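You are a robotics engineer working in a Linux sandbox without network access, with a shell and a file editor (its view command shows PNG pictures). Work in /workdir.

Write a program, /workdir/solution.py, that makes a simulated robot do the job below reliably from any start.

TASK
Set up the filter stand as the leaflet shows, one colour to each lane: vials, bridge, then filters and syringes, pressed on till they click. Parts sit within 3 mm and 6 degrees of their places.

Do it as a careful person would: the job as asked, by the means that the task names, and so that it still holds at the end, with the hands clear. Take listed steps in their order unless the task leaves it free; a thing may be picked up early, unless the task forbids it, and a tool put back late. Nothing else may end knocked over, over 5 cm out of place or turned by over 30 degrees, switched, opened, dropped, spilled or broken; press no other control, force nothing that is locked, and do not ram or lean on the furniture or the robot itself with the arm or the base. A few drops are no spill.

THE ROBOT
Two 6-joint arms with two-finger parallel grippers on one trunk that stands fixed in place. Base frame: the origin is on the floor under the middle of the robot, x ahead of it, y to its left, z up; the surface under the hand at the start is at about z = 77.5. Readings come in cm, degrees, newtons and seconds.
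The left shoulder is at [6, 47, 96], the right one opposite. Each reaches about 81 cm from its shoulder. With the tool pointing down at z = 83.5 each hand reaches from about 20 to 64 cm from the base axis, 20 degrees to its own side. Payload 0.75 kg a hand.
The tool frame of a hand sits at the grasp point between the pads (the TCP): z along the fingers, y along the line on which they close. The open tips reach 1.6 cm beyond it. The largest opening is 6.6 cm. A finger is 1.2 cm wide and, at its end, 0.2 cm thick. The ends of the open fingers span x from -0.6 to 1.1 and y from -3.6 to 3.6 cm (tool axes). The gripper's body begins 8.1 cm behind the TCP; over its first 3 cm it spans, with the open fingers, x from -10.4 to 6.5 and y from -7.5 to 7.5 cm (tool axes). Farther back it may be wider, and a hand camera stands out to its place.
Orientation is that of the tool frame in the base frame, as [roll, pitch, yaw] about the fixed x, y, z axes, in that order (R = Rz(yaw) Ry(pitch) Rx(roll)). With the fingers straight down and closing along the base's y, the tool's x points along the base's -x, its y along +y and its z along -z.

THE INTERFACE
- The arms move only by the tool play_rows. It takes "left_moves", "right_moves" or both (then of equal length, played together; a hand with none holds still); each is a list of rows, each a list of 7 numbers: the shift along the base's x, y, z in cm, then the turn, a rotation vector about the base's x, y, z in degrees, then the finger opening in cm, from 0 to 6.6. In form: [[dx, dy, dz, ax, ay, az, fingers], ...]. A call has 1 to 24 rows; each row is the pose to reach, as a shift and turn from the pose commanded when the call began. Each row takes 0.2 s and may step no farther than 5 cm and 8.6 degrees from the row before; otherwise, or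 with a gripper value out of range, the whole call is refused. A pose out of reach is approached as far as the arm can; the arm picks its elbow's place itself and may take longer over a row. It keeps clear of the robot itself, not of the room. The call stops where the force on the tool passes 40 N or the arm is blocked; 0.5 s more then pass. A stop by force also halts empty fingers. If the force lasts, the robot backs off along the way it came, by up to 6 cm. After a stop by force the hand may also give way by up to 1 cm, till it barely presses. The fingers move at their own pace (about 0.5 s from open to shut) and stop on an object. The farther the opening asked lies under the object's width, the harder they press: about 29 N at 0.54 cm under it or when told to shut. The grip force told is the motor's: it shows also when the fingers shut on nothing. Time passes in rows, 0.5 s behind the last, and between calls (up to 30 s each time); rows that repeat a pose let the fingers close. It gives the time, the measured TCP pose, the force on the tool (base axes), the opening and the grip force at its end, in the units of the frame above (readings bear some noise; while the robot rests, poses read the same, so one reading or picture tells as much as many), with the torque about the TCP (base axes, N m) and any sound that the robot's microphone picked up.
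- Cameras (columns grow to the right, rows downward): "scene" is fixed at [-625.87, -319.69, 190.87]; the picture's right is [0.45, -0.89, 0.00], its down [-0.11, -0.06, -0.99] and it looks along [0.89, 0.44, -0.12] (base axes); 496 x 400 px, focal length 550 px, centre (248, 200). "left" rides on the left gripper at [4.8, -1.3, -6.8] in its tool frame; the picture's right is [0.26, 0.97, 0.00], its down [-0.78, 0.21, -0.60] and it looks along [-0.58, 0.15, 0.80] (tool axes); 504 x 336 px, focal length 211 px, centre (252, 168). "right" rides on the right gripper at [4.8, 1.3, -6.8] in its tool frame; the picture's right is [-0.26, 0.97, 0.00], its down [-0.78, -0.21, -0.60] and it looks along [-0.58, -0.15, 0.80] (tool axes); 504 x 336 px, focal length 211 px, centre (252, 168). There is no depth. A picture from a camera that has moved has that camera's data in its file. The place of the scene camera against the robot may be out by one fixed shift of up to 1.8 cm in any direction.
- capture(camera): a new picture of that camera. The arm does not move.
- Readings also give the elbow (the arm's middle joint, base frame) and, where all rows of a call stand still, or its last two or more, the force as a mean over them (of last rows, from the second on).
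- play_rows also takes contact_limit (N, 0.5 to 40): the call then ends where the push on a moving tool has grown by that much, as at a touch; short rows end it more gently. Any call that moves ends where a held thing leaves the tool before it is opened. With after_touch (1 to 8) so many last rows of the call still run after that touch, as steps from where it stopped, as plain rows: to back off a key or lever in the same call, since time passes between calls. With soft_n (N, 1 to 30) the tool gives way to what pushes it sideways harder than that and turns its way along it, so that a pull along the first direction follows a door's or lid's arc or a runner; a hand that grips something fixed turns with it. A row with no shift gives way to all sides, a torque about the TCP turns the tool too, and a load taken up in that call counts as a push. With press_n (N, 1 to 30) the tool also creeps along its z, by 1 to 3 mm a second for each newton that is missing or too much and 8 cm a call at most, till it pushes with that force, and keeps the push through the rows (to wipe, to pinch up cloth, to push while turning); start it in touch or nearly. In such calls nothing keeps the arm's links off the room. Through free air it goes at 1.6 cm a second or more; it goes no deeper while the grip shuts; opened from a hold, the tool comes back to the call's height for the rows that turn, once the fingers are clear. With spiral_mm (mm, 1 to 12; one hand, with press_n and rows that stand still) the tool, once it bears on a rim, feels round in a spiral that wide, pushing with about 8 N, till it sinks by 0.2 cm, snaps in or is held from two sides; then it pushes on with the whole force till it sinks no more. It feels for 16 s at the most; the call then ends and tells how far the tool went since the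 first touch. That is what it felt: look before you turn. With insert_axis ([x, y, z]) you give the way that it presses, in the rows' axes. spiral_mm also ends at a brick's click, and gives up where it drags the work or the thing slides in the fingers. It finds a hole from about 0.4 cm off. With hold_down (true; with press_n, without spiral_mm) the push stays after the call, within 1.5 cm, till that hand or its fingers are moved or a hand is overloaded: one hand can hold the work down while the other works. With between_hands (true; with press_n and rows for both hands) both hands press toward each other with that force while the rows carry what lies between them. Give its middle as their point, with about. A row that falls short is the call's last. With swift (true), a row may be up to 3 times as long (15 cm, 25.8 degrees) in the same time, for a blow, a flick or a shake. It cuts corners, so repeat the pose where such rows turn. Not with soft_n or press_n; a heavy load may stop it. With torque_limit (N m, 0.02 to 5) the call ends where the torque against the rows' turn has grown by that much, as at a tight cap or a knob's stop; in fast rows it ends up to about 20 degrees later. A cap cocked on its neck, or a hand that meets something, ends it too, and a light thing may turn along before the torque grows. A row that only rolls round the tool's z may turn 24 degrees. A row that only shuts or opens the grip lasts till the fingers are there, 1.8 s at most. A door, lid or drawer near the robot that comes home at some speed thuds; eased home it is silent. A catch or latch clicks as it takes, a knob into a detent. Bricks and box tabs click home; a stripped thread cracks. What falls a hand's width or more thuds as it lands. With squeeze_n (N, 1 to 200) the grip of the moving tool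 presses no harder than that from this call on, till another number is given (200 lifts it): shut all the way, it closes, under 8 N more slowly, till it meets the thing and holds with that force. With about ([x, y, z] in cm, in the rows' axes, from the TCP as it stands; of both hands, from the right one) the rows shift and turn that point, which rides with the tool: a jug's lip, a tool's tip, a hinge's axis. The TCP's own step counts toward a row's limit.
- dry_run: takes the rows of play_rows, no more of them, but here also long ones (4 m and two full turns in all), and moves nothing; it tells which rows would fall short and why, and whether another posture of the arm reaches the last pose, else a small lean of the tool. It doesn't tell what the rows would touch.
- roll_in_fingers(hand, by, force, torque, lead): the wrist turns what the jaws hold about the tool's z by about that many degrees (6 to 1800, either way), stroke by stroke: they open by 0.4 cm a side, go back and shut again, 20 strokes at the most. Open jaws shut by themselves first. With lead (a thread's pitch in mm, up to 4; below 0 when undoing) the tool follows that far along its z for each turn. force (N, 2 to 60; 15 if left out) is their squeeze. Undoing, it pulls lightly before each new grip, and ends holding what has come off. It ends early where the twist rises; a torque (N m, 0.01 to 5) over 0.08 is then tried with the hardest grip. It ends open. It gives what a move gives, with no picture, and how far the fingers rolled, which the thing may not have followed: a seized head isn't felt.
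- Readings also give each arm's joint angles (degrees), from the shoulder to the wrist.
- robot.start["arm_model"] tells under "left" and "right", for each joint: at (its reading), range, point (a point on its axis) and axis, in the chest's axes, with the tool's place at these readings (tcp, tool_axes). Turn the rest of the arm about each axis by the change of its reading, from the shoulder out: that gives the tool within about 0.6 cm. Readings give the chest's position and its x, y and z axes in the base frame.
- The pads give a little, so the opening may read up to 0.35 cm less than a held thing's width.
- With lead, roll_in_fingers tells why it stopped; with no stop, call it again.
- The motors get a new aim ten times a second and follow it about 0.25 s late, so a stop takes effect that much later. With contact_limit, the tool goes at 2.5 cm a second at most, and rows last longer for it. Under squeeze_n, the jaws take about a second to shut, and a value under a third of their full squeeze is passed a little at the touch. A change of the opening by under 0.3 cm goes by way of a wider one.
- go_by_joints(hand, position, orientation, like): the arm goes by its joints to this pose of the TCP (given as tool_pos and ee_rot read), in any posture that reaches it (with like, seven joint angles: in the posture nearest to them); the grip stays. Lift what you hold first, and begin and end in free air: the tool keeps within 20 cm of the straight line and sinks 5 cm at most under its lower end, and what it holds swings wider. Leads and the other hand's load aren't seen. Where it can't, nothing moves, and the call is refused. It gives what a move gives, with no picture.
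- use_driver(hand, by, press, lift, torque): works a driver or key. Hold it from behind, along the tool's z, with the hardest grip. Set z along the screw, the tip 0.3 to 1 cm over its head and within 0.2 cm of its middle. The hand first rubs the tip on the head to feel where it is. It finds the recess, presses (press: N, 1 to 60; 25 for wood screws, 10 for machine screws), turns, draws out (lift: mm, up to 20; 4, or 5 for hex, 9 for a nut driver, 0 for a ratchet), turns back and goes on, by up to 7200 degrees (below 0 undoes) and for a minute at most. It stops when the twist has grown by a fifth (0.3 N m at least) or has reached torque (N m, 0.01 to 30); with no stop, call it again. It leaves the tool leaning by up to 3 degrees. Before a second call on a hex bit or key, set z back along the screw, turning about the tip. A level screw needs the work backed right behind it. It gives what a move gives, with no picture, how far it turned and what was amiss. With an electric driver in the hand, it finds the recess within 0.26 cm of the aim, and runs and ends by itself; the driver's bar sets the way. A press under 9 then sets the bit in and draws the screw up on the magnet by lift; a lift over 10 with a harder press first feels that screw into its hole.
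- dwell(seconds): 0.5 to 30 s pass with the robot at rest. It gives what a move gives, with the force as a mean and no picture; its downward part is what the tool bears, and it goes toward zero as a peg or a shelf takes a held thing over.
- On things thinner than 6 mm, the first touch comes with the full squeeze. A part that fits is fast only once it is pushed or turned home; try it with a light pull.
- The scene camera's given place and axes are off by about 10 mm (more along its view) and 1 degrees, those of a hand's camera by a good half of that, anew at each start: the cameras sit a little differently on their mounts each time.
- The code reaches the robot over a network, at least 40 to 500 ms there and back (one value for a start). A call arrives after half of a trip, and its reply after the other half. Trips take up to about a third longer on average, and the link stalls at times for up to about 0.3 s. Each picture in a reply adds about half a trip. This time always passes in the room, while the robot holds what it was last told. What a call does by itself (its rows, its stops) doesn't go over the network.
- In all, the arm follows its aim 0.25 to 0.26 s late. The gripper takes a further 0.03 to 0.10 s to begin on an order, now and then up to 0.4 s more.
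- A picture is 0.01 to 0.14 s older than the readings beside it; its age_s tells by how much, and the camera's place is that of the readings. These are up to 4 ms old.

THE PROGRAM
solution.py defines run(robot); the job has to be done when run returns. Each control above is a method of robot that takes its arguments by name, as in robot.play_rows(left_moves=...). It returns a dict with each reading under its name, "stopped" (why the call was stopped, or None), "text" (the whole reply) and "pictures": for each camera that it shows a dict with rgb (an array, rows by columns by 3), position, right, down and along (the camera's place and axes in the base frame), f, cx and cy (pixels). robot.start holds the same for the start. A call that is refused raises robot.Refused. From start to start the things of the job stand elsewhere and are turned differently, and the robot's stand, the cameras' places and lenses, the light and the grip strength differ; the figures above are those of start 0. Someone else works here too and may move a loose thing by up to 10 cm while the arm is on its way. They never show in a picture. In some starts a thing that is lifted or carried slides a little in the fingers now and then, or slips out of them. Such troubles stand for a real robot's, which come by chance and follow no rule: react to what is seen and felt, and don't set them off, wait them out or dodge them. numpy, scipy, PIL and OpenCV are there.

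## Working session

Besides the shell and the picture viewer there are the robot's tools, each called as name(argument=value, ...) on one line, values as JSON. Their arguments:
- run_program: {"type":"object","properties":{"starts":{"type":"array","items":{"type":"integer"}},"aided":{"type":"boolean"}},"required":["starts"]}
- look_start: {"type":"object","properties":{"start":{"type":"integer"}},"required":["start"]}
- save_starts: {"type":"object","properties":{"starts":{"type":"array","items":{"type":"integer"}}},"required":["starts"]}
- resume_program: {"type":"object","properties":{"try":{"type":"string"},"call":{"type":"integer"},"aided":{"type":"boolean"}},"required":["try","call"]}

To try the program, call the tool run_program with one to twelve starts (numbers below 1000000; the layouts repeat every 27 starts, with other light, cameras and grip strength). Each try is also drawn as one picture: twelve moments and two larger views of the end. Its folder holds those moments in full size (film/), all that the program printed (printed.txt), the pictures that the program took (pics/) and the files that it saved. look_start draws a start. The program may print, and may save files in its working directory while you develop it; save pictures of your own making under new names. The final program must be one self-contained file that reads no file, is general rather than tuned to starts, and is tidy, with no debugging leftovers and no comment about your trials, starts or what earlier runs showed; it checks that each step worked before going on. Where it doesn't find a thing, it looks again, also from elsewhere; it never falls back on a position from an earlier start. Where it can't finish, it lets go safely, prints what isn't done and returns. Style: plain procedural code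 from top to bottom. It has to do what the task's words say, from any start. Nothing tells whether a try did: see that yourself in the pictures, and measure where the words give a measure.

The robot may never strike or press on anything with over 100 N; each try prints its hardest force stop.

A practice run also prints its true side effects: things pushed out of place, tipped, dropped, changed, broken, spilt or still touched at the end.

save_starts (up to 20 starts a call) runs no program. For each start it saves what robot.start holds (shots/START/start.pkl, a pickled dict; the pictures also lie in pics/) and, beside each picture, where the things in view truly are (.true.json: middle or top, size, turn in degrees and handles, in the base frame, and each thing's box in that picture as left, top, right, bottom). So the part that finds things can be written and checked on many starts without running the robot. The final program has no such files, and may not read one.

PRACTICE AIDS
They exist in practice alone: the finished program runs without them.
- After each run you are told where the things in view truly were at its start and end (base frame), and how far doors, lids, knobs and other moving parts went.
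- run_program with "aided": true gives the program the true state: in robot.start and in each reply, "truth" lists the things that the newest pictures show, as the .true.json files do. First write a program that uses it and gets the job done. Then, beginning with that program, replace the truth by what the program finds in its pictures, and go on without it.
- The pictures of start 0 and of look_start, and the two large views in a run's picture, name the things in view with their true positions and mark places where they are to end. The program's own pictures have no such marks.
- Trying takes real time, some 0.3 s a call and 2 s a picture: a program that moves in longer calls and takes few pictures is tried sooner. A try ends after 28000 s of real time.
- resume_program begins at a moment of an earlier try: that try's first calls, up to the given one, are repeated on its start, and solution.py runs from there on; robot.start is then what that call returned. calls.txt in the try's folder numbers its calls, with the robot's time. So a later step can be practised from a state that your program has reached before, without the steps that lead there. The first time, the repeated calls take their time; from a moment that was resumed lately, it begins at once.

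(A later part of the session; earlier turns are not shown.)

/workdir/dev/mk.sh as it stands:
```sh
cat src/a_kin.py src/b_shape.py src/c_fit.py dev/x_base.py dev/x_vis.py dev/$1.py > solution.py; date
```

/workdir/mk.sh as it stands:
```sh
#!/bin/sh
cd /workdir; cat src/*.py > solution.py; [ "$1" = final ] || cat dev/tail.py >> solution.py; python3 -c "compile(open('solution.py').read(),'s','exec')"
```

```bash
cd /workdir && cat src/g_job.py
```

```text
# ---------------------------------------------------------------- looking

# Places to look from, for the left hand and mirrored for the right: x, y, z, and the fingers' bearing and tilt
ROUND = [(23, 44, 104, 0, 12), (27, 28, 108, 8, 20), (24, 16, 104, 0, 0), (33, 3, 106, -48, 10), (37, 12, 105, -12, 14),
         (35, 15, 103, 30, 14), HOME]
SECOND_ROUND = [(30, 62, 106, 10, 10), (40, 45, 108, 0, 10), (44, 25, 110, 0, 12), (39, 7, 108, -25, 20),
                (20, 12, 104, -70, -8)]
WOBBLE = {'hand': [.02, .02, .02, .3, .3, .3], 'bridge': [.04, .04, .02, .8, .05, .15]}


def capture(h):
    pic = picture(h, ROBOT['it'].capture(camera=h)['pictures'][h])
    ARMS[h].update(q=pic['q'], picture=pic)
    return pic


def look(h, wanted=None):
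    """Takes a picture and updates all it shows. Tells of each thing: seen, missing (False) or out of sight (None)."""
    pic = capture(h)
    age(pic)
    if 'bridge' in known() and THINGS['bridge']['ends'] < np.inf and THINGS['bridge']['on'] != 'stand':
        tell_lanes(pic)
    if carried(h):
        loosen(carried(h), WOBBLE['hand'])
        notice_slip(pic, carried(h))
    seen, before = dict.fromkeys(NAMES), {name: where(name)[0] for name in known()}
    names = [name for name in known() if name != 'monitor' and norm(before[name] - camera(pic)[0]) < 55]
    seen.update({name: track(pic, name) for name in names})
    for name in names:
        thing = THINGS[name]
        if seen[name] is False or (name == wanted and not seen[name]):
            loose = thing['on'] is None and thing['kind'] in REST
            fixed = name not in PARTS and root(name) in SUPPORTS and not seen[root(name)]
            seen[name] = (loose and refind(pic, name, 13)) or (fixed and retrack(pic, name)) or track(pic, name, FAINT)
        thing['misses'] = 0 if seen[name] else thing['misses'] + (seen[name] is False)
    for kind in ('filter', 'syringe'):
        follow_block(kind, before, seen)
    return seen


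def watch(h, name):
    """Looks at a thing, and again while it seems to be on the move. Tells whether it showed, as look does."""
    for _ in range(4):
        last = where(name)[0]
        shown = look(h, name)[name]
        if norm(where(name)[0] - last) < .3:
            break
    return shown


def overlook(h, view):
    """Goes to a place high over the table. There empty fingers open wide, so that they hide little."""
    arrived = travel(h, view_pose(h, view))
    if arrived and not carried(h) and ARMS[h]['opening'] < 6:
        set_grip(h, 6.6)
    return arrived


def park(h):
    return norm(jaw(h)[0] - view_pose(h, HOME)[0]) < 4 or travel(h, view_pose(h, HOME))


def survey():
    """Both hands look over the table from above; the pictures give the things' places and the arms' errors."""
    pics = []
    for h, arm in ARMS.items():
        follow(h, eased(h, [arm['q'], aim(h, *view_pose(h, HOME), arm['cal'])]))
        synchronise(h)
    for h, arm in ARMS.items():
        for view in ROUND:
            follow(h, eased(h, [arm['q'], aim(h, *view_pose(h, view), arm['cal'])]))
            pics.append(capture(h))
        find_fingers(h, pics[-len(ROUND):])
    begin_belief()
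    study(pics)
    for kind in ('filter', 'syringe'):
        place_block(kind)
    place_monitor(pics)
    map_table(pics)
    for pic in pics:
        age(pic)
        for name in known(SUPPORTS[1:]):
            track(pic, name)


def search(name):
    """Looks for a thing from many places, first with the hand that is nearer to where it last was."""
    last, pics = where(name)[0] if name in known() else shoulder('left'), []
    for views in (ROUND, SECOND_ROUND):
        for h in sorted(ARMS, key=lambda h: norm(last - shoulder(h))):
            park(OTHER[h])
            for view in views:
                if overlook(h, view):
                    if look(h, name)[name]:
                        return True
                    pics.append(ARMS[h]['picture'])
            if recover(name, pics, 130):
                return True
    return recover(name, pics, 45)


# ---------------------------------------------------------------- taking and fitting one part

SEATED = {'vial': [.06, .06, .05, 1.5, 1.5, .01], 'bridge': [.08, .08, .05, 2, .2, .4],
          'filter': [.03, .03, .05, 1, 1, .01], 'syringe': [.05, .05, .05, 1.5, 1.5, .01]}
SNAPPING = ('filter', 'syringe')
# Offsets at which to feel for a seat: along the line on which the fingers close, and back toward the wrist
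FEEL = [(0, .03), (0, .16), (0, 0), (0, -.13), (.15, .03), (-.15, .03), (.2, .2), (-.2, -.2), (.2, -.2), (-.2, .2)]


def holding(h):
    return ARMS[h]['opening'] > .4


def draw_back(h, kind):
    start = jaw(h)
    near, far = backed(start, 1, GRIPS[kind]['up'] / 4), backed(start, 4, GRIPS[kind]['up'])
    return follow(h, straight(h, start, near, .5) + straight(h, near, far, 1.5))


def viewpoint(h, target, near, rises, tried):
    """A pose by the given one, and unlike those tried, from which the camera sees the target."""
    arm, now = ARMS[h], ARMS[h]['q']
    opening, level = arm['grip'] or arm['opening'], np.cross(near[1][:, 1], UP)
    worn, scene = outfit(opening, carried(h)), surroundings(h)
    best = -3 * WORST, None
    for back, aside, up, nod in itertools.product((0, 3, 5.5, 8), (0, -3, 3, -7, 7), rises, (0, 12, 24, 36)):
        pose = near[0] - back * level + aside * near[1][:, 1] + up * UP, near[1] @ ry(nod)
        cost = 2 * norm(pose[0] - near[0]) + nod + strain(h, pose)
        cost += 60 * sum(norm(pose_gap(pose, other) / [4, 4, 4, 20, 20, 20]) < 1 for other in tried)
        if -cost > best[0] and min(gaps(h, pose, worn, scene)) > .8:
            arm['q'] = aim(h, *pose, arm['cal'])
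            pic = dict(arm['picture'], q=arm['q'], fingers=fingers(opening, 7.5))
            count = len(viewer(pic, target)(relation(pic, target)[0])[0])
            best = max(best, (min(count - 60, 0) - cost, pose), key=lambda option: option[0])
    arm['q'] = now
    return best[1]


def sight(h, target, near, rises):
    """Looks from up to three places by a pose till the target shows. Gives the names of the things that were seen."""
    tried, seen = [], set()
    while len(tried) < 3 and target not in seen:
        tried.append(viewpoint(h, target, near, rises, tried))
        if tried[-1] is None:
            break
        if travel(h, tried[-1]):
            seen |= {name for name, shown in look(h, root(target)).items() if shown}
    return seen


def inspect(name):
    """Looks at a thing from close by, with one hand and then with the other."""
    for h in ARMS:
        spot = where(name)[0]
        park(OTHER[h])
        sight(h, name, (spot, tool_rot(bearing(spot - shoulder(h)), 20)), (7, 11, 15))


def unmoved(planned, pose):
    return norm(pose_gap(planned, pose) / [1.8, 1.8, 1.8, 10, 10, 10]) < 1


def grip_pose(name, twist, hold):
    """Where the jaws go to take a thing, raised if need be so that the fingers stay off the table."""
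    pose = applied(where(name), twist, hold['pose'])
    lowest = placed(outfit(hold['wide'])[1], pose)[:, 2].min()
    return backed(pose, 0, max(0, TABLE + .05 - lowest))


def grasp(h, name, twist, hold):
    """Shuts the fingers on a thing with this hold, after three looks at it. Gives its pose in them, or None."""
    kind = THINGS[name]['kind']
    grip, planned = GRIPS[kind], grip_pose(name, twist, hold)
    ARMS[h]['grip'] = hold['wide']
    if name not in sight(h, name, backed(planned, 3, 0), (6, 9)) and THINGS[name]['on'] is None:
        search(name)
        return None
    goal = grip_pose(name, twist, hold)
    if not unmoved(planned, goal) or not travel(h, backed(goal, 4, grip['up'])) or watch(h, name) is False:
        return None
    goal = grip_pose(name, twist, hold)
    if not unmoved(planned, goal):
        return None
    near, above = backed(goal, 1, .3 + grip['up'] / 6), backed(goal, 0, .25)
    arrived = follow(h, straight(h, jaw(h), near, 1) + straight(h, near, above, .4))
    gone = watch(h, name) is False and not fallen(name) and not failures(name)
    goal = grip_pose(name, twist, hold)
    if arrived and not gone and norm(jaw(h)[0] - backed(goal, 0, .25)[0]) < 1.1:
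        centre(h, np.zeros(3), goal[0], .12)
        for _ in range(3):
            if jaw(h)[0][2] - goal[0][2] > .1:
                sink(h, min(.6, jaw(h)[0][2] - goal[0][2]))
        pose = compose(invert(jaw(h)), where(name))
        set_grip(h, 0)
        if holding(h) and abs(ARMS[h]['opening'] - hold['width']) < .55:
            pose[0][1] -= applied(pose, twist, hold['pose'])[0][1]
            return pose
        set_grip(h, hold['wide'])
    draw_back(h, kind)
    return None


def take(h, name, twist, hold):
    """Grips a part and lifts it free. One that is caught on something is set back and let go."""
    pose = grasp(h, name, twist, hold)
    if pose is None:
        return False
    start, lift = jaw(h), GRIPS[THINGS[name]['kind']]['lift'] + 2.5 * (where(name)[0][2] > TABLE + 1.6)
    put(name, h, pose, GRIPPED)
    glide(h, backed(start, 0, lift), .8)
    if holding(h) and jaw(h)[0][2] - start[0][2] < lift - 2:
        glide(h, start, .8)
        let_go(h, name, (None, ORIGIN, 0.0))
    return carried(h) == name


def lower(h, name, mouth, depth):
    """Lowers a part into a mouth in small steps, till it snaps in or is so deep in it. Gives False if it sticks."""
    lag, snaps = 0, SOUNDS.count('snap')
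    for _ in range(22):
        if where(name)[0][2] > mouth[2] + .1 and lag < .4:
            centre(h, THINGS[name]['pose'][0], mouth, .07)
        z = where(name)[0][2]
        step = np.clip(z - mouth[2] - .2, .25, .6)
        if not sink(h, step):
            return False
        height = where(name)[0][2] - mouth[2]
        fall = z - mouth[2] - height
        lag = 0 if height > 0 and fall > .7 * step else max(0, lag + step - fall)
        if SOUNDS.count('snap') > snaps or height < -depth:
            return True
        if lag > (2.0 if height < -.35 else 1.1 if depth > 1 or height > .3 else .8):
            break
    return False


def snap_in(h, name, spot, dip):
    """Presses a part on and tells whether it has clicked home. The click may come late, as the push is eased."""
    snaps, others_open = SOUNDS.count('snap'), open_joints() > 0
    lower(h, name, spot + dip * UP, dip + .6)
    if others_open and where(name)[0][2] > spot[2] + .45:
        return False
    pressed = jaw(h)
    for rise in (.1, .5, 1):
        if SOUNDS.count('snap') == snaps:
            glide(h, backed(pressed, 0, rise), .3)
    clicked = SOUNDS.count('snap') > snaps
    if clicked and jaw(h)[0][2] > pressed[0][2] + .1:
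        glide(h, pressed, .3)
    return clicked


def set_down(h, name, spot, dip, pose):
    """Lowers a part that doesn't snap into its seat, and on till it stands."""
    if dip and not lower(h, name, spot + dip * UP, .35):
        return False
    glide(h, backed(pose, 0, .15), .3)
    for _ in range(3):
        if where(name)[0][2] - spot[2] > .12:
            sink(h, .2)
    return where(name)[0][2] - spot[2] < .35


def let_go(h, name, place):
    kind, pose = THINGS[name]['kind'], where(name)
    set_grip(h, min(6.6, ARMS[h]['opening'] + GRIPS[kind]['loose'] - GRIPS[kind]['width']))
    if place[0] == seat(name)[0]:
        put(name, *place[:2], SEATED[kind])
    else:
        set_loose(name, pose, np.array([.06, .06, 1, 1, 1, .1]))
    if kind in SNAPPING:
        loosen('bridge', WOBBLE['bridge'])
    draw_back(h, kind)


def seating_twist(h, name, place, scene):
    """How the part in the hand is best turned at a seat; None if the hand can't bring it there."""
    kind = THINGS[name]['kind']
    return best_twist(h, kind, seat_pose(place), invert(THINGS[name]['pose']), GRIPS[kind]['loose'], scene)[1]


def fit_part(h, name, place, offsets):
    """Carries the part in the hand to a seat and fits it there. Gives False if it is still held, or lost."""
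    kind, (parent, _, dip) = THINGS[name]['kind'], place
    snapping = kind in SNAPPING and parent == seat(name)[0]
    shaded = kind == 'bridge' and parent is None and fallen(name, place[1])
    level, searches = .15 if snapping else dip, 0
    for offset in offsets:
        twist = seating_twist(h, name, place, surroundings(h))
        if twist is None or not holding(h):
            return False

        def jaws(rise):
            return backed(applied(seat_pose(place), twist, invert(THINGS[name]['pose'])), 0, rise)

        def hover():
            return swung(h, jaws(level), dip + .8 - level)
        planned = hover()
        seen = sight(h, parent, planned, (4, 8) if kind == 'vial' else (1.5, 4)) if parent else set()
        if parent and not seen & {parent, THINGS[parent]['on'], root(parent)}:
            searches += 1
            if not holding(h) or root(parent) != 'stand' or searches > 2 or not search('stand'):
                return False
        if not holding(h) or not unmoved(planned, hover()) or not travel(h, backed(hover(), 0, 1.3)):
            continue
        glide(h, hover(), .4)
        if not holding(h) or not (shaded or look(h, name)[name] or name in seen) or not unmoved(planned, hover()):
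            continue
        if not shaded and norm(pose_gap(jaw(h), hover()) / [.6, .6, .6, 1.2, 1.2, 1.2]) > 1:
            glide(h, hover(), .4)
            look(h, name)
        shift = rz(bearing(jaw(h)[1][:, 1])) @ np.r_[offset, 0]
        spot = seat_pose(place)[0] + shift
        if snapping:
            seated = snap_in(h, name, spot, dip)
        else:
            seated = set_down(h, name, spot, dip, (jaws(0)[0] + shift, jaws(0)[1]))
        if seated and holding(h):
            let_go(h, name, place)
            return True
        glide(h, jaws(dip + 1.3), .5)
    return False


def lay_down(h, name):
    """The last resort: lowers whatever the hand still holds till it meets bare table, and opens."""
    above = jaw(h)
    for spot in bare_spots(name)[:12] if holding(h) else []:
        R = tool_rot(bearing(spot[0] - shoulder(h)), 0)
        pose = spot[0] + (.1 - (outfit(ARMS[h]['opening'], name)[1] @ R[2]).min()) * UP, R
        if travel(h, backed(pose, 0, 5)):
            above = jaw(h)
            glide(h, pose, .5)
            break
    THINGS[name].update(on=None, pose=None)
    set_grip(h, min(6.6, max(4, ARMS[h]['opening'] + 2)))
    glide(h, above)


def put_away(h, name):
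    """Frees the hand of a part that wouldn't go to its seat."""
    scene = surroundings(h)
    places = (place for place in spare_seats(name)[:80] if seating_twist(h, name, place, scene) is not None)
    if not any(holding(h) and fit_part(h, name, place, FEEL[:3]) for place in itertools.islice(places, 2)):
        lay_down(h, name)


def confirm(h, name):
    """Looks whether a part that was let go is where it should be. If it shows nowhere, it counts as lost."""
    shown = name in known() and (look(h, name)[name] or name in sight(h, name, jaw(h), (2, 5)))
    if not shown and not search(name):
        THINGS[name].update(on=None, pose=None)


def find_anew(name):
    """Searches for a loose part as if its place weren't known, and keeps that place only if it shows nowhere else."""
    last = where(name)
    THINGS[name]['pose'] = None
    if not search(name):
        set_loose(name, last, .2)


def check_seated(kinds):
    """Looks from all round whether the fitted parts of these kinds are still there. Those that aren't count as lost."""
    h = min(ARMS, key=lambda h: norm(where('stand')[0] - shoulder(h)))
    park(OTHER[h])
    looks = [look(h) for view in ROUND if overlook(h, view)]
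    for name in known(kinds):
        votes, parent = [seen[name] for seen in looks], seat(name)[0]
        THINGS[name]['misses'] = 0
        if THINGS[name]['on'] == parent and (parent not in known() or votes.count(False) > votes.count(True)):
            THINGS[name].update(on=None, pose=None)


def open_joints():
    """How many of the fitted filters and syringes haven't clicked home, or have popped loose since."""
    fitted = [name for name in known(SNAPPING) if THINGS[name]['on'] == seat(name)[0]]
    return len(fitted) - SOUNDS.count('snap') + SOUNDS.count('pop')


def press_again(name):
    """Grips a fitted part and presses it down till a joint clicks."""
    kind, options = THINGS[name]['kind'], []
    for h in ARMS:
        scene = surroundings(h, name, (view_pose(OTHER[h], HOME), 6.6))
        for hold in [upright_hold(kind, tilt) for tilt in (57, 64, 51, 70)]:
            cost, twist = best_twist(h, kind, where(name), hold['pose'], hold['wide'], scene)
            options.append((cost + .5 * len(options), h, twist, hold))
    cost, h, twist, hold = min(options, key=lambda option: option[0])
    if twist is not None and park(OTHER[h]) and grasp(h, name, twist, hold) is not None:
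        for _ in range(4):
            if open_joints() > 0:
                sink(h, .2)
        let_go(h, name, seat(name))


def mend(colours):
    """A filter may pop loose as its syringe clicks in. Presses the parts of these lanes again till all joints hold."""
    for kind, colour in itertools.product(('filter', 'filter', 'syringe', 'filter'), colours):
        if open_joints() > 0 and colour + ' ' + kind not in unfinished(kind):
            press_again(colour + ' ' + kind)


def fell_home():
    """Looks whether the bridge, having slipped out over the stand, has slid all the way down both posts."""
    if unmoved(seat_pose(seat('bridge')), where('bridge')):
        inspect('bridge')
        if norm(pose_gap(seat_pose(seat('bridge')), where('bridge')) / [.4, .4, .3, 4, 1, 2]) < 1:
            put('bridge', *seat('bridge')[:2], SEATED['bridge'])
    return not unfinished('bridge')


def deliver(name):
    """One carry of a part toward its seat."""
    if name == 'bridge' and not unfinished('vial') and fell_home():
        return
    taken, upset, joints_open = False, fallen(name), open_joints()
    _, h, twist, k, place = plan_righting(name) if upset else plan_route(name)
    if h is None and not upset and failures(name) > 1:
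        _, h, twist, k, place = plan_righting(name)
    if h is not None:
        park(OTHER[h])
        taken = take(h, name, twist, ALL_HOLDS[THINGS[name]['kind']][k])
    elif failures(name) < 2:
        inspect(name)
    if not taken or not fit_part(h, name, place, FEEL):
        FAILURES.append((name, h, k))
        upset = True
    if carried(h) and taken:
        put_away(h, name)
    if taken:
        confirm(h, name)
    elif failures(name) == 3 and THINGS[name]['on'] is None:
        find_anew(name)
    doubtful = any(THINGS[vial]['misses'] > 2 for vial in known(['vial']) if THINGS[vial]['on'] == 'stand')
    waiting = 'bridge' in known() and not fallen('bridge')
    if waiting and (doubtful or (taken and upset and name == 'bridge')):
        check_seated(['vial'])
    if open_joints() > joints_open:
        mend(name.split()[:1])


def unfinished(kind):
    return [name for name in NAMES if THINGS[name]['kind'] == kind and THINGS[name]['on'] != seat(name)[0]]


def next_parts():
    """What to deal with next: a bridge that is lost or has fallen, else the parts of the first unfinished step."""
    astray = 'bridge' not in known() or (THINGS['bridge']['on'] is None and fallen('bridge'))
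    step = ['bridge'] if astray else next(filter(None, map(unfinished, GRIPS)), [])
    return [name for name in step if failures(name) < MOST_FAILURES]


def assemble():
    """Fits part after part, searching for what is missing, till all is done or nothing more can be."""
    for _ in range(60):
        names = next_parts()
        if not names or failures('stand') >= MOST_FAILURES or len(BUMPS) >= MOST_BUMPS:
            break
        missing = [name for name in ['stand'] + names if name not in known()]
        if not missing:
            tipped = [name for name in names if fallen(name)]
            order = tipped + best_order([name for name in names if name not in tipped])
            deliver(min(order, key=lambda name: failures(name) // 2))
        elif not search(missing[0]):
            FAILURES.extend([(missing[0], None, None)] * (MOST_FAILURES // 2))
    mend(COLOURS)


def run(robot):
    ROBOT['it'] = robot
    begin(robot.start)
    survey()
    assemble()
    if open_joints() > 0 and not unfinished('bridge'):
        check_seated(SNAPPING)
        assemble()
    for h in ARMS:
        park(h)
    left = [name for kind in GRIPS for name in unfinished(kind)] + ['a joint that popped loose'] * (open_joints() > 0)
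    print('Not fitted: ' + ', '.join(left) if left else 'The filter stand is set up.')
```

```bash
cd /workdir && ls runs | tail -14; grep -v "plan_route\|best_order" runs/*357/trace.txt | awk '$1>=293 && $1<=520' | cut -c1-200 | head -150
```

```text
064_start352
064_start353
065_start354
065_start356
065_start357
065_start358
065_start359
065_start360
065_start361
065_start362
065_start363
065_start364
065_start372
065_start382
293 deliver -> None
293 deliver green syringe
293   plan left green syringe at [52.57 -5.95 78.32] tilt 50 az -20
293  take left green syringe
295   look left green syringe -> rs ys gs bs sb
297   look left green syringe -> gs bs sb
299   look left green syringe -> gs sb
303  take -> True
303  fit_part left green syringe
304   look left stand -> b rv rf yf gf bf gs
307   look left green syringe -> b rf yf gs
308   snap_in left green syringe 0.67
308    lower left green syringe 1.27
314    !! play_rows None snap 
314    lower -> True
314   snap_in -> True
316  fit_part -> True
316  look left green syringe -> b rf yf gf gs
317 deliver -> None
317 deliver blue syringe
318   plan right blue syringe at [ 55.02 -10.55  78.3 ] tilt 68 az -4
318  take right blue syringe
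320   look right blue syringe -> rs ys bs sb
322   look right blue syringe -> rs ys bs sb
324   look right blue syringe -> rs ys bs sb
328  take -> True
328  fit_part right blue syringe -> False
328  put_away right blue syringe
328   fit_part right blue syringe
329    look right syringe block -> rs ys bs sb
332    look right blue syringe -> rs ys bs sb
333    set_down right blue syringe 3.0
333     lower right blue syringe 0.35 -> True
343    set_down -> True
344    put blue syringe [ 55.09 -10.52  78.3 ] was [ 55.08 -10.52  78.35]
345   fit_part -> True
345  put_away -> None
345  look right blue syringe -> rs ys bs sb
346 deliver -> None
346 deliver blue syringe
348   plan left blue syringe at [ 55.05 -10.53  78.33] tilt 57 az -58
348  take left blue syringe
349   look left blue syringe -> rs ys bs sb
350    travel FAILED left [53.16 -7.78 86.53]
350  take -> False
350 deliver -> None
350 deliver yellow syringe
352  look right yellow syringe -> s ys bs sb
353 deliver -> None
353 deliver yellow syringe
355  look right yellow syringe -> s! ys bs sb
356 deliver -> None
356 deliver red syringe
358  look right red syringe -> s bv rs ys bs sb
359 deliver -> None
359 deliver red syringe
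361  look right red syringe -> s bv rs ys bs sb
362 deliver -> None
362 deliver blue syringe
362   plan right blue syringe at [ 55.08 -10.52  78.33] tilt 68 az -2
362  take right blue syringe
364   look right blue syringe -> rs ys bs sb
366   look right blue syringe -> rs ys bs sb
368   look right blue syringe -> rs ys bs sb
372  take -> True
372  fit_part right blue syringe -> False
372  put_away right blue syringe
372   fit_part right blue syringe
373    look right syringe block -> rs ys bs sb
376    look right blue syringe -> rs ys bs sb
377    set_down right blue syringe 3.0
377     lower right blue syringe 0.35 -> True
383    set_down -> True
384    put blue syringe [ 55.1  -10.55  78.3 ] was [ 55.03 -10.61  78.23]
385   fit_part -> True
385  put_away -> None
385  look right blue syringe -> rs ys bs sb
386 deliver -> None
386 deliver blue syringe
386   plan right blue syringe at [ 55.21 -10.6   78.33] tilt 49 az -2
386  take right blue syringe
387   look right blue syringe -> rs ys bs sb
389   look right blue syringe -> rs ys bs sb
391   look right blue syringe -> bs sb
398  take -> True
398  fit_part right blue syringe
399   look right syringe block -> ys bs sb
402   look right blue syringe -> ys bs sb
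403   set_down right blue syringe 3.0
403    lower right blue syringe 0.35 -> True
410   set_down -> True
411    put blue syringe [52.52 -5.87 78.3 ] was [52.51 -5.9  78.2 ]
412  fit_part -> True
412  look right blue syringe -> bs sb
413 deliver -> None
413 deliver blue syringe
414   plan left blue syringe at [52.63 -5.93 78.35] tilt 49 az -26
414  take left blue syringe
415   look left blue syringe -> rs! ys bs sb
417   look left blue syringe -> bs sb
419   look left blue syringe -> bs sb
424  take -> True
424  fit_part left blue syringe
425   look left stand -> s b rv yv rf yf gf bf bs
428   look left blue syringe -> s b rv rf yf gf bs
429   snap_in left blue syringe 0.67
429    lower left blue syringe 1.27
437    !! play_rows None snap 
437    lower -> True
437   snap_in -> True
439  fit_part -> True
439  look left blue syringe -> s b rv yv rf yf gf bf gs bs
440 deliver -> None
440 deliver yellow syringe
441   plan right yellow syringe at [ 57.45 -15.13  78.31] tilt 50 az -4
441  take right yellow syringe
442   look right yellow syringe -> rs ys
444   look right yellow syringe -> rs ys sb
446   look right yellow syringe -> rs ys sb
452  take -> True
452  fit_part right yellow syringe
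453   look right syringe block -> rs ys sb
456   look right yellow syringe -> rs ys sb
457   set_down right yellow syringe 3.0
457    lower right yellow syringe 0.35 -> True
466   set_down -> True
467    put yellow syringe [52.55 -5.83 78.3 ] was [52.44 -5.95 78.11]
468  fit_part -> True
468  look right yellow syringe -> ys sb
469 deliver -> None
469 deliver yellow syringe
470   plan left yellow syringe at [52.56 -5.87 78.35] tilt 50 az -26
470  take left yellow syringe
471   look left yellow syringe -> rs ys sb
473   look left yellow syringe -> ys sb
475   look left yellow syringe -> ys sb
479  take -> True
479  fit_part left yellow syringe
481   look left stand -> b rf yf gf bf rs ys bs sb
484   look left yellow syringe -> ys gs bs sb
485   snap_in left yellow syringe 0.67
485    lower left yellow syringe 1.27
497    !! play_rows None snap 
497    lower -> True
497   snap_in -> True
499  fit_part -> True
499  look left yellow syringe -> rf yf gf bf rs ys bs sb
500 deliver -> None
500 deliver red syringe
501   plan right red syringe at [ 59.91 -19.72  78.28] tilt 50 az -44
```

```bash
cd /workdir && ./mk.sh final && wc solution.py && grep -n "print(\|open(\|pickle\|truth\|import \|os\.\|trial\|TODO\|debug" solution.py; awk 'length>120' solution.py | wc -l; python3 - <<'E'
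import ast,collections
src=open('solution.py').read()
t=ast.parse(src)
defs=[n.name for n in t.body if isinstance(n,(ast.FunctionDef,ast.ClassDef))]
glob=[]
for n in t.body:
    if isinstance(n,ast.Assign):
        for x in ast.walk(n):
            if isinstance(x,ast.Name) and isinstance(x.ctx,ast.Store): glob.append(x.id)
uses=collections.Counter(x.id for x in ast.walk(t) if isinstance(x,ast.Name) and isinstance(x.ctx,ast.Load))
print('unused',[d for d in defs+glob if not uses[d]])
print('dups',[d for d,c in collections.Counter(defs).items() if c>1])
print([n.name for n in t.body if isinstance(n,ast.ClassDef)])
E
grep -n "#" solution.py | head -80
```

```text
 2106 13465 96715 solution.py
8:import heapq
9:import itertools
10:import re
12:import cv2
13:import numpy as np
14:from scipy.spatial import ConvexHull, cKDTree
15:from scipy.spatial.transform import Rotation as Rot
2106:    print('Not fitted: ' + ', '.join(left) if left else 'The filter stand is set up.')
0
unused ['run']
dups []
[]
17:# ---------------------------------------------------------------- geometry
94:# ---------------------------------------------------------------- the arms' joints
171:# ---------------------------------------------------------------- shapes of the things
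173:# An edge shows in one channel: as one of the lanes' colours, as bright, as dark, or as the bridge's blue-grey
178:# Sizes, from the middle of each thing's foot. Lengths and widths are half ones; a round piece is radius, foot, top.
388:# ---------------------------------------------------------------- fitting shapes to pictures
481:# ---------------------------------------------------------------- driving the arms
635:# ---------------------------------------------------------------- what is known of arms and things
762:# ---------------------------------------------------------------- finding things in pictures
766:# The coloured piece of each part, and the area with which it shows; place of the rows of patches across and up
769:# For a fallen part: where along it the middle of a coloured spot may be, and the tilts at which it comes to rest
1267:# ---------------------------------------------------------------- keeping clear of things
1340:# ---------------------------------------------------------------- choosing holds and ways
1342:# z: height of the grip on the thing; depth: how far behind that the TCP stays; width: what the shut fingers read;
1343:# wide and loose: openings to take it and to let go; up: rise while drawing back; lift: rise till it is free;
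1344:# laid: the tilts at which a fallen thing may be laid down again
1355:# Grips on a fallen thing: the cost of fitting it so (infinite if only for moving it), point, turn, depth, width, wide
1412:# The freedom in taking or seating a thing, with its cost: round parts may be turned, the bridge may lean a little
1625:# ---------------------------------------------------------------- looking
1627:# Places to look from, for the left hand and mirrored for the right: x, y, z, and the fingers' bearing and tilt
1726:# ---------------------------------------------------------------- taking and fitting one part
1731:# Offsets at which to feel for a seat: along the line on which the fingers close, and back toward the wrist
```

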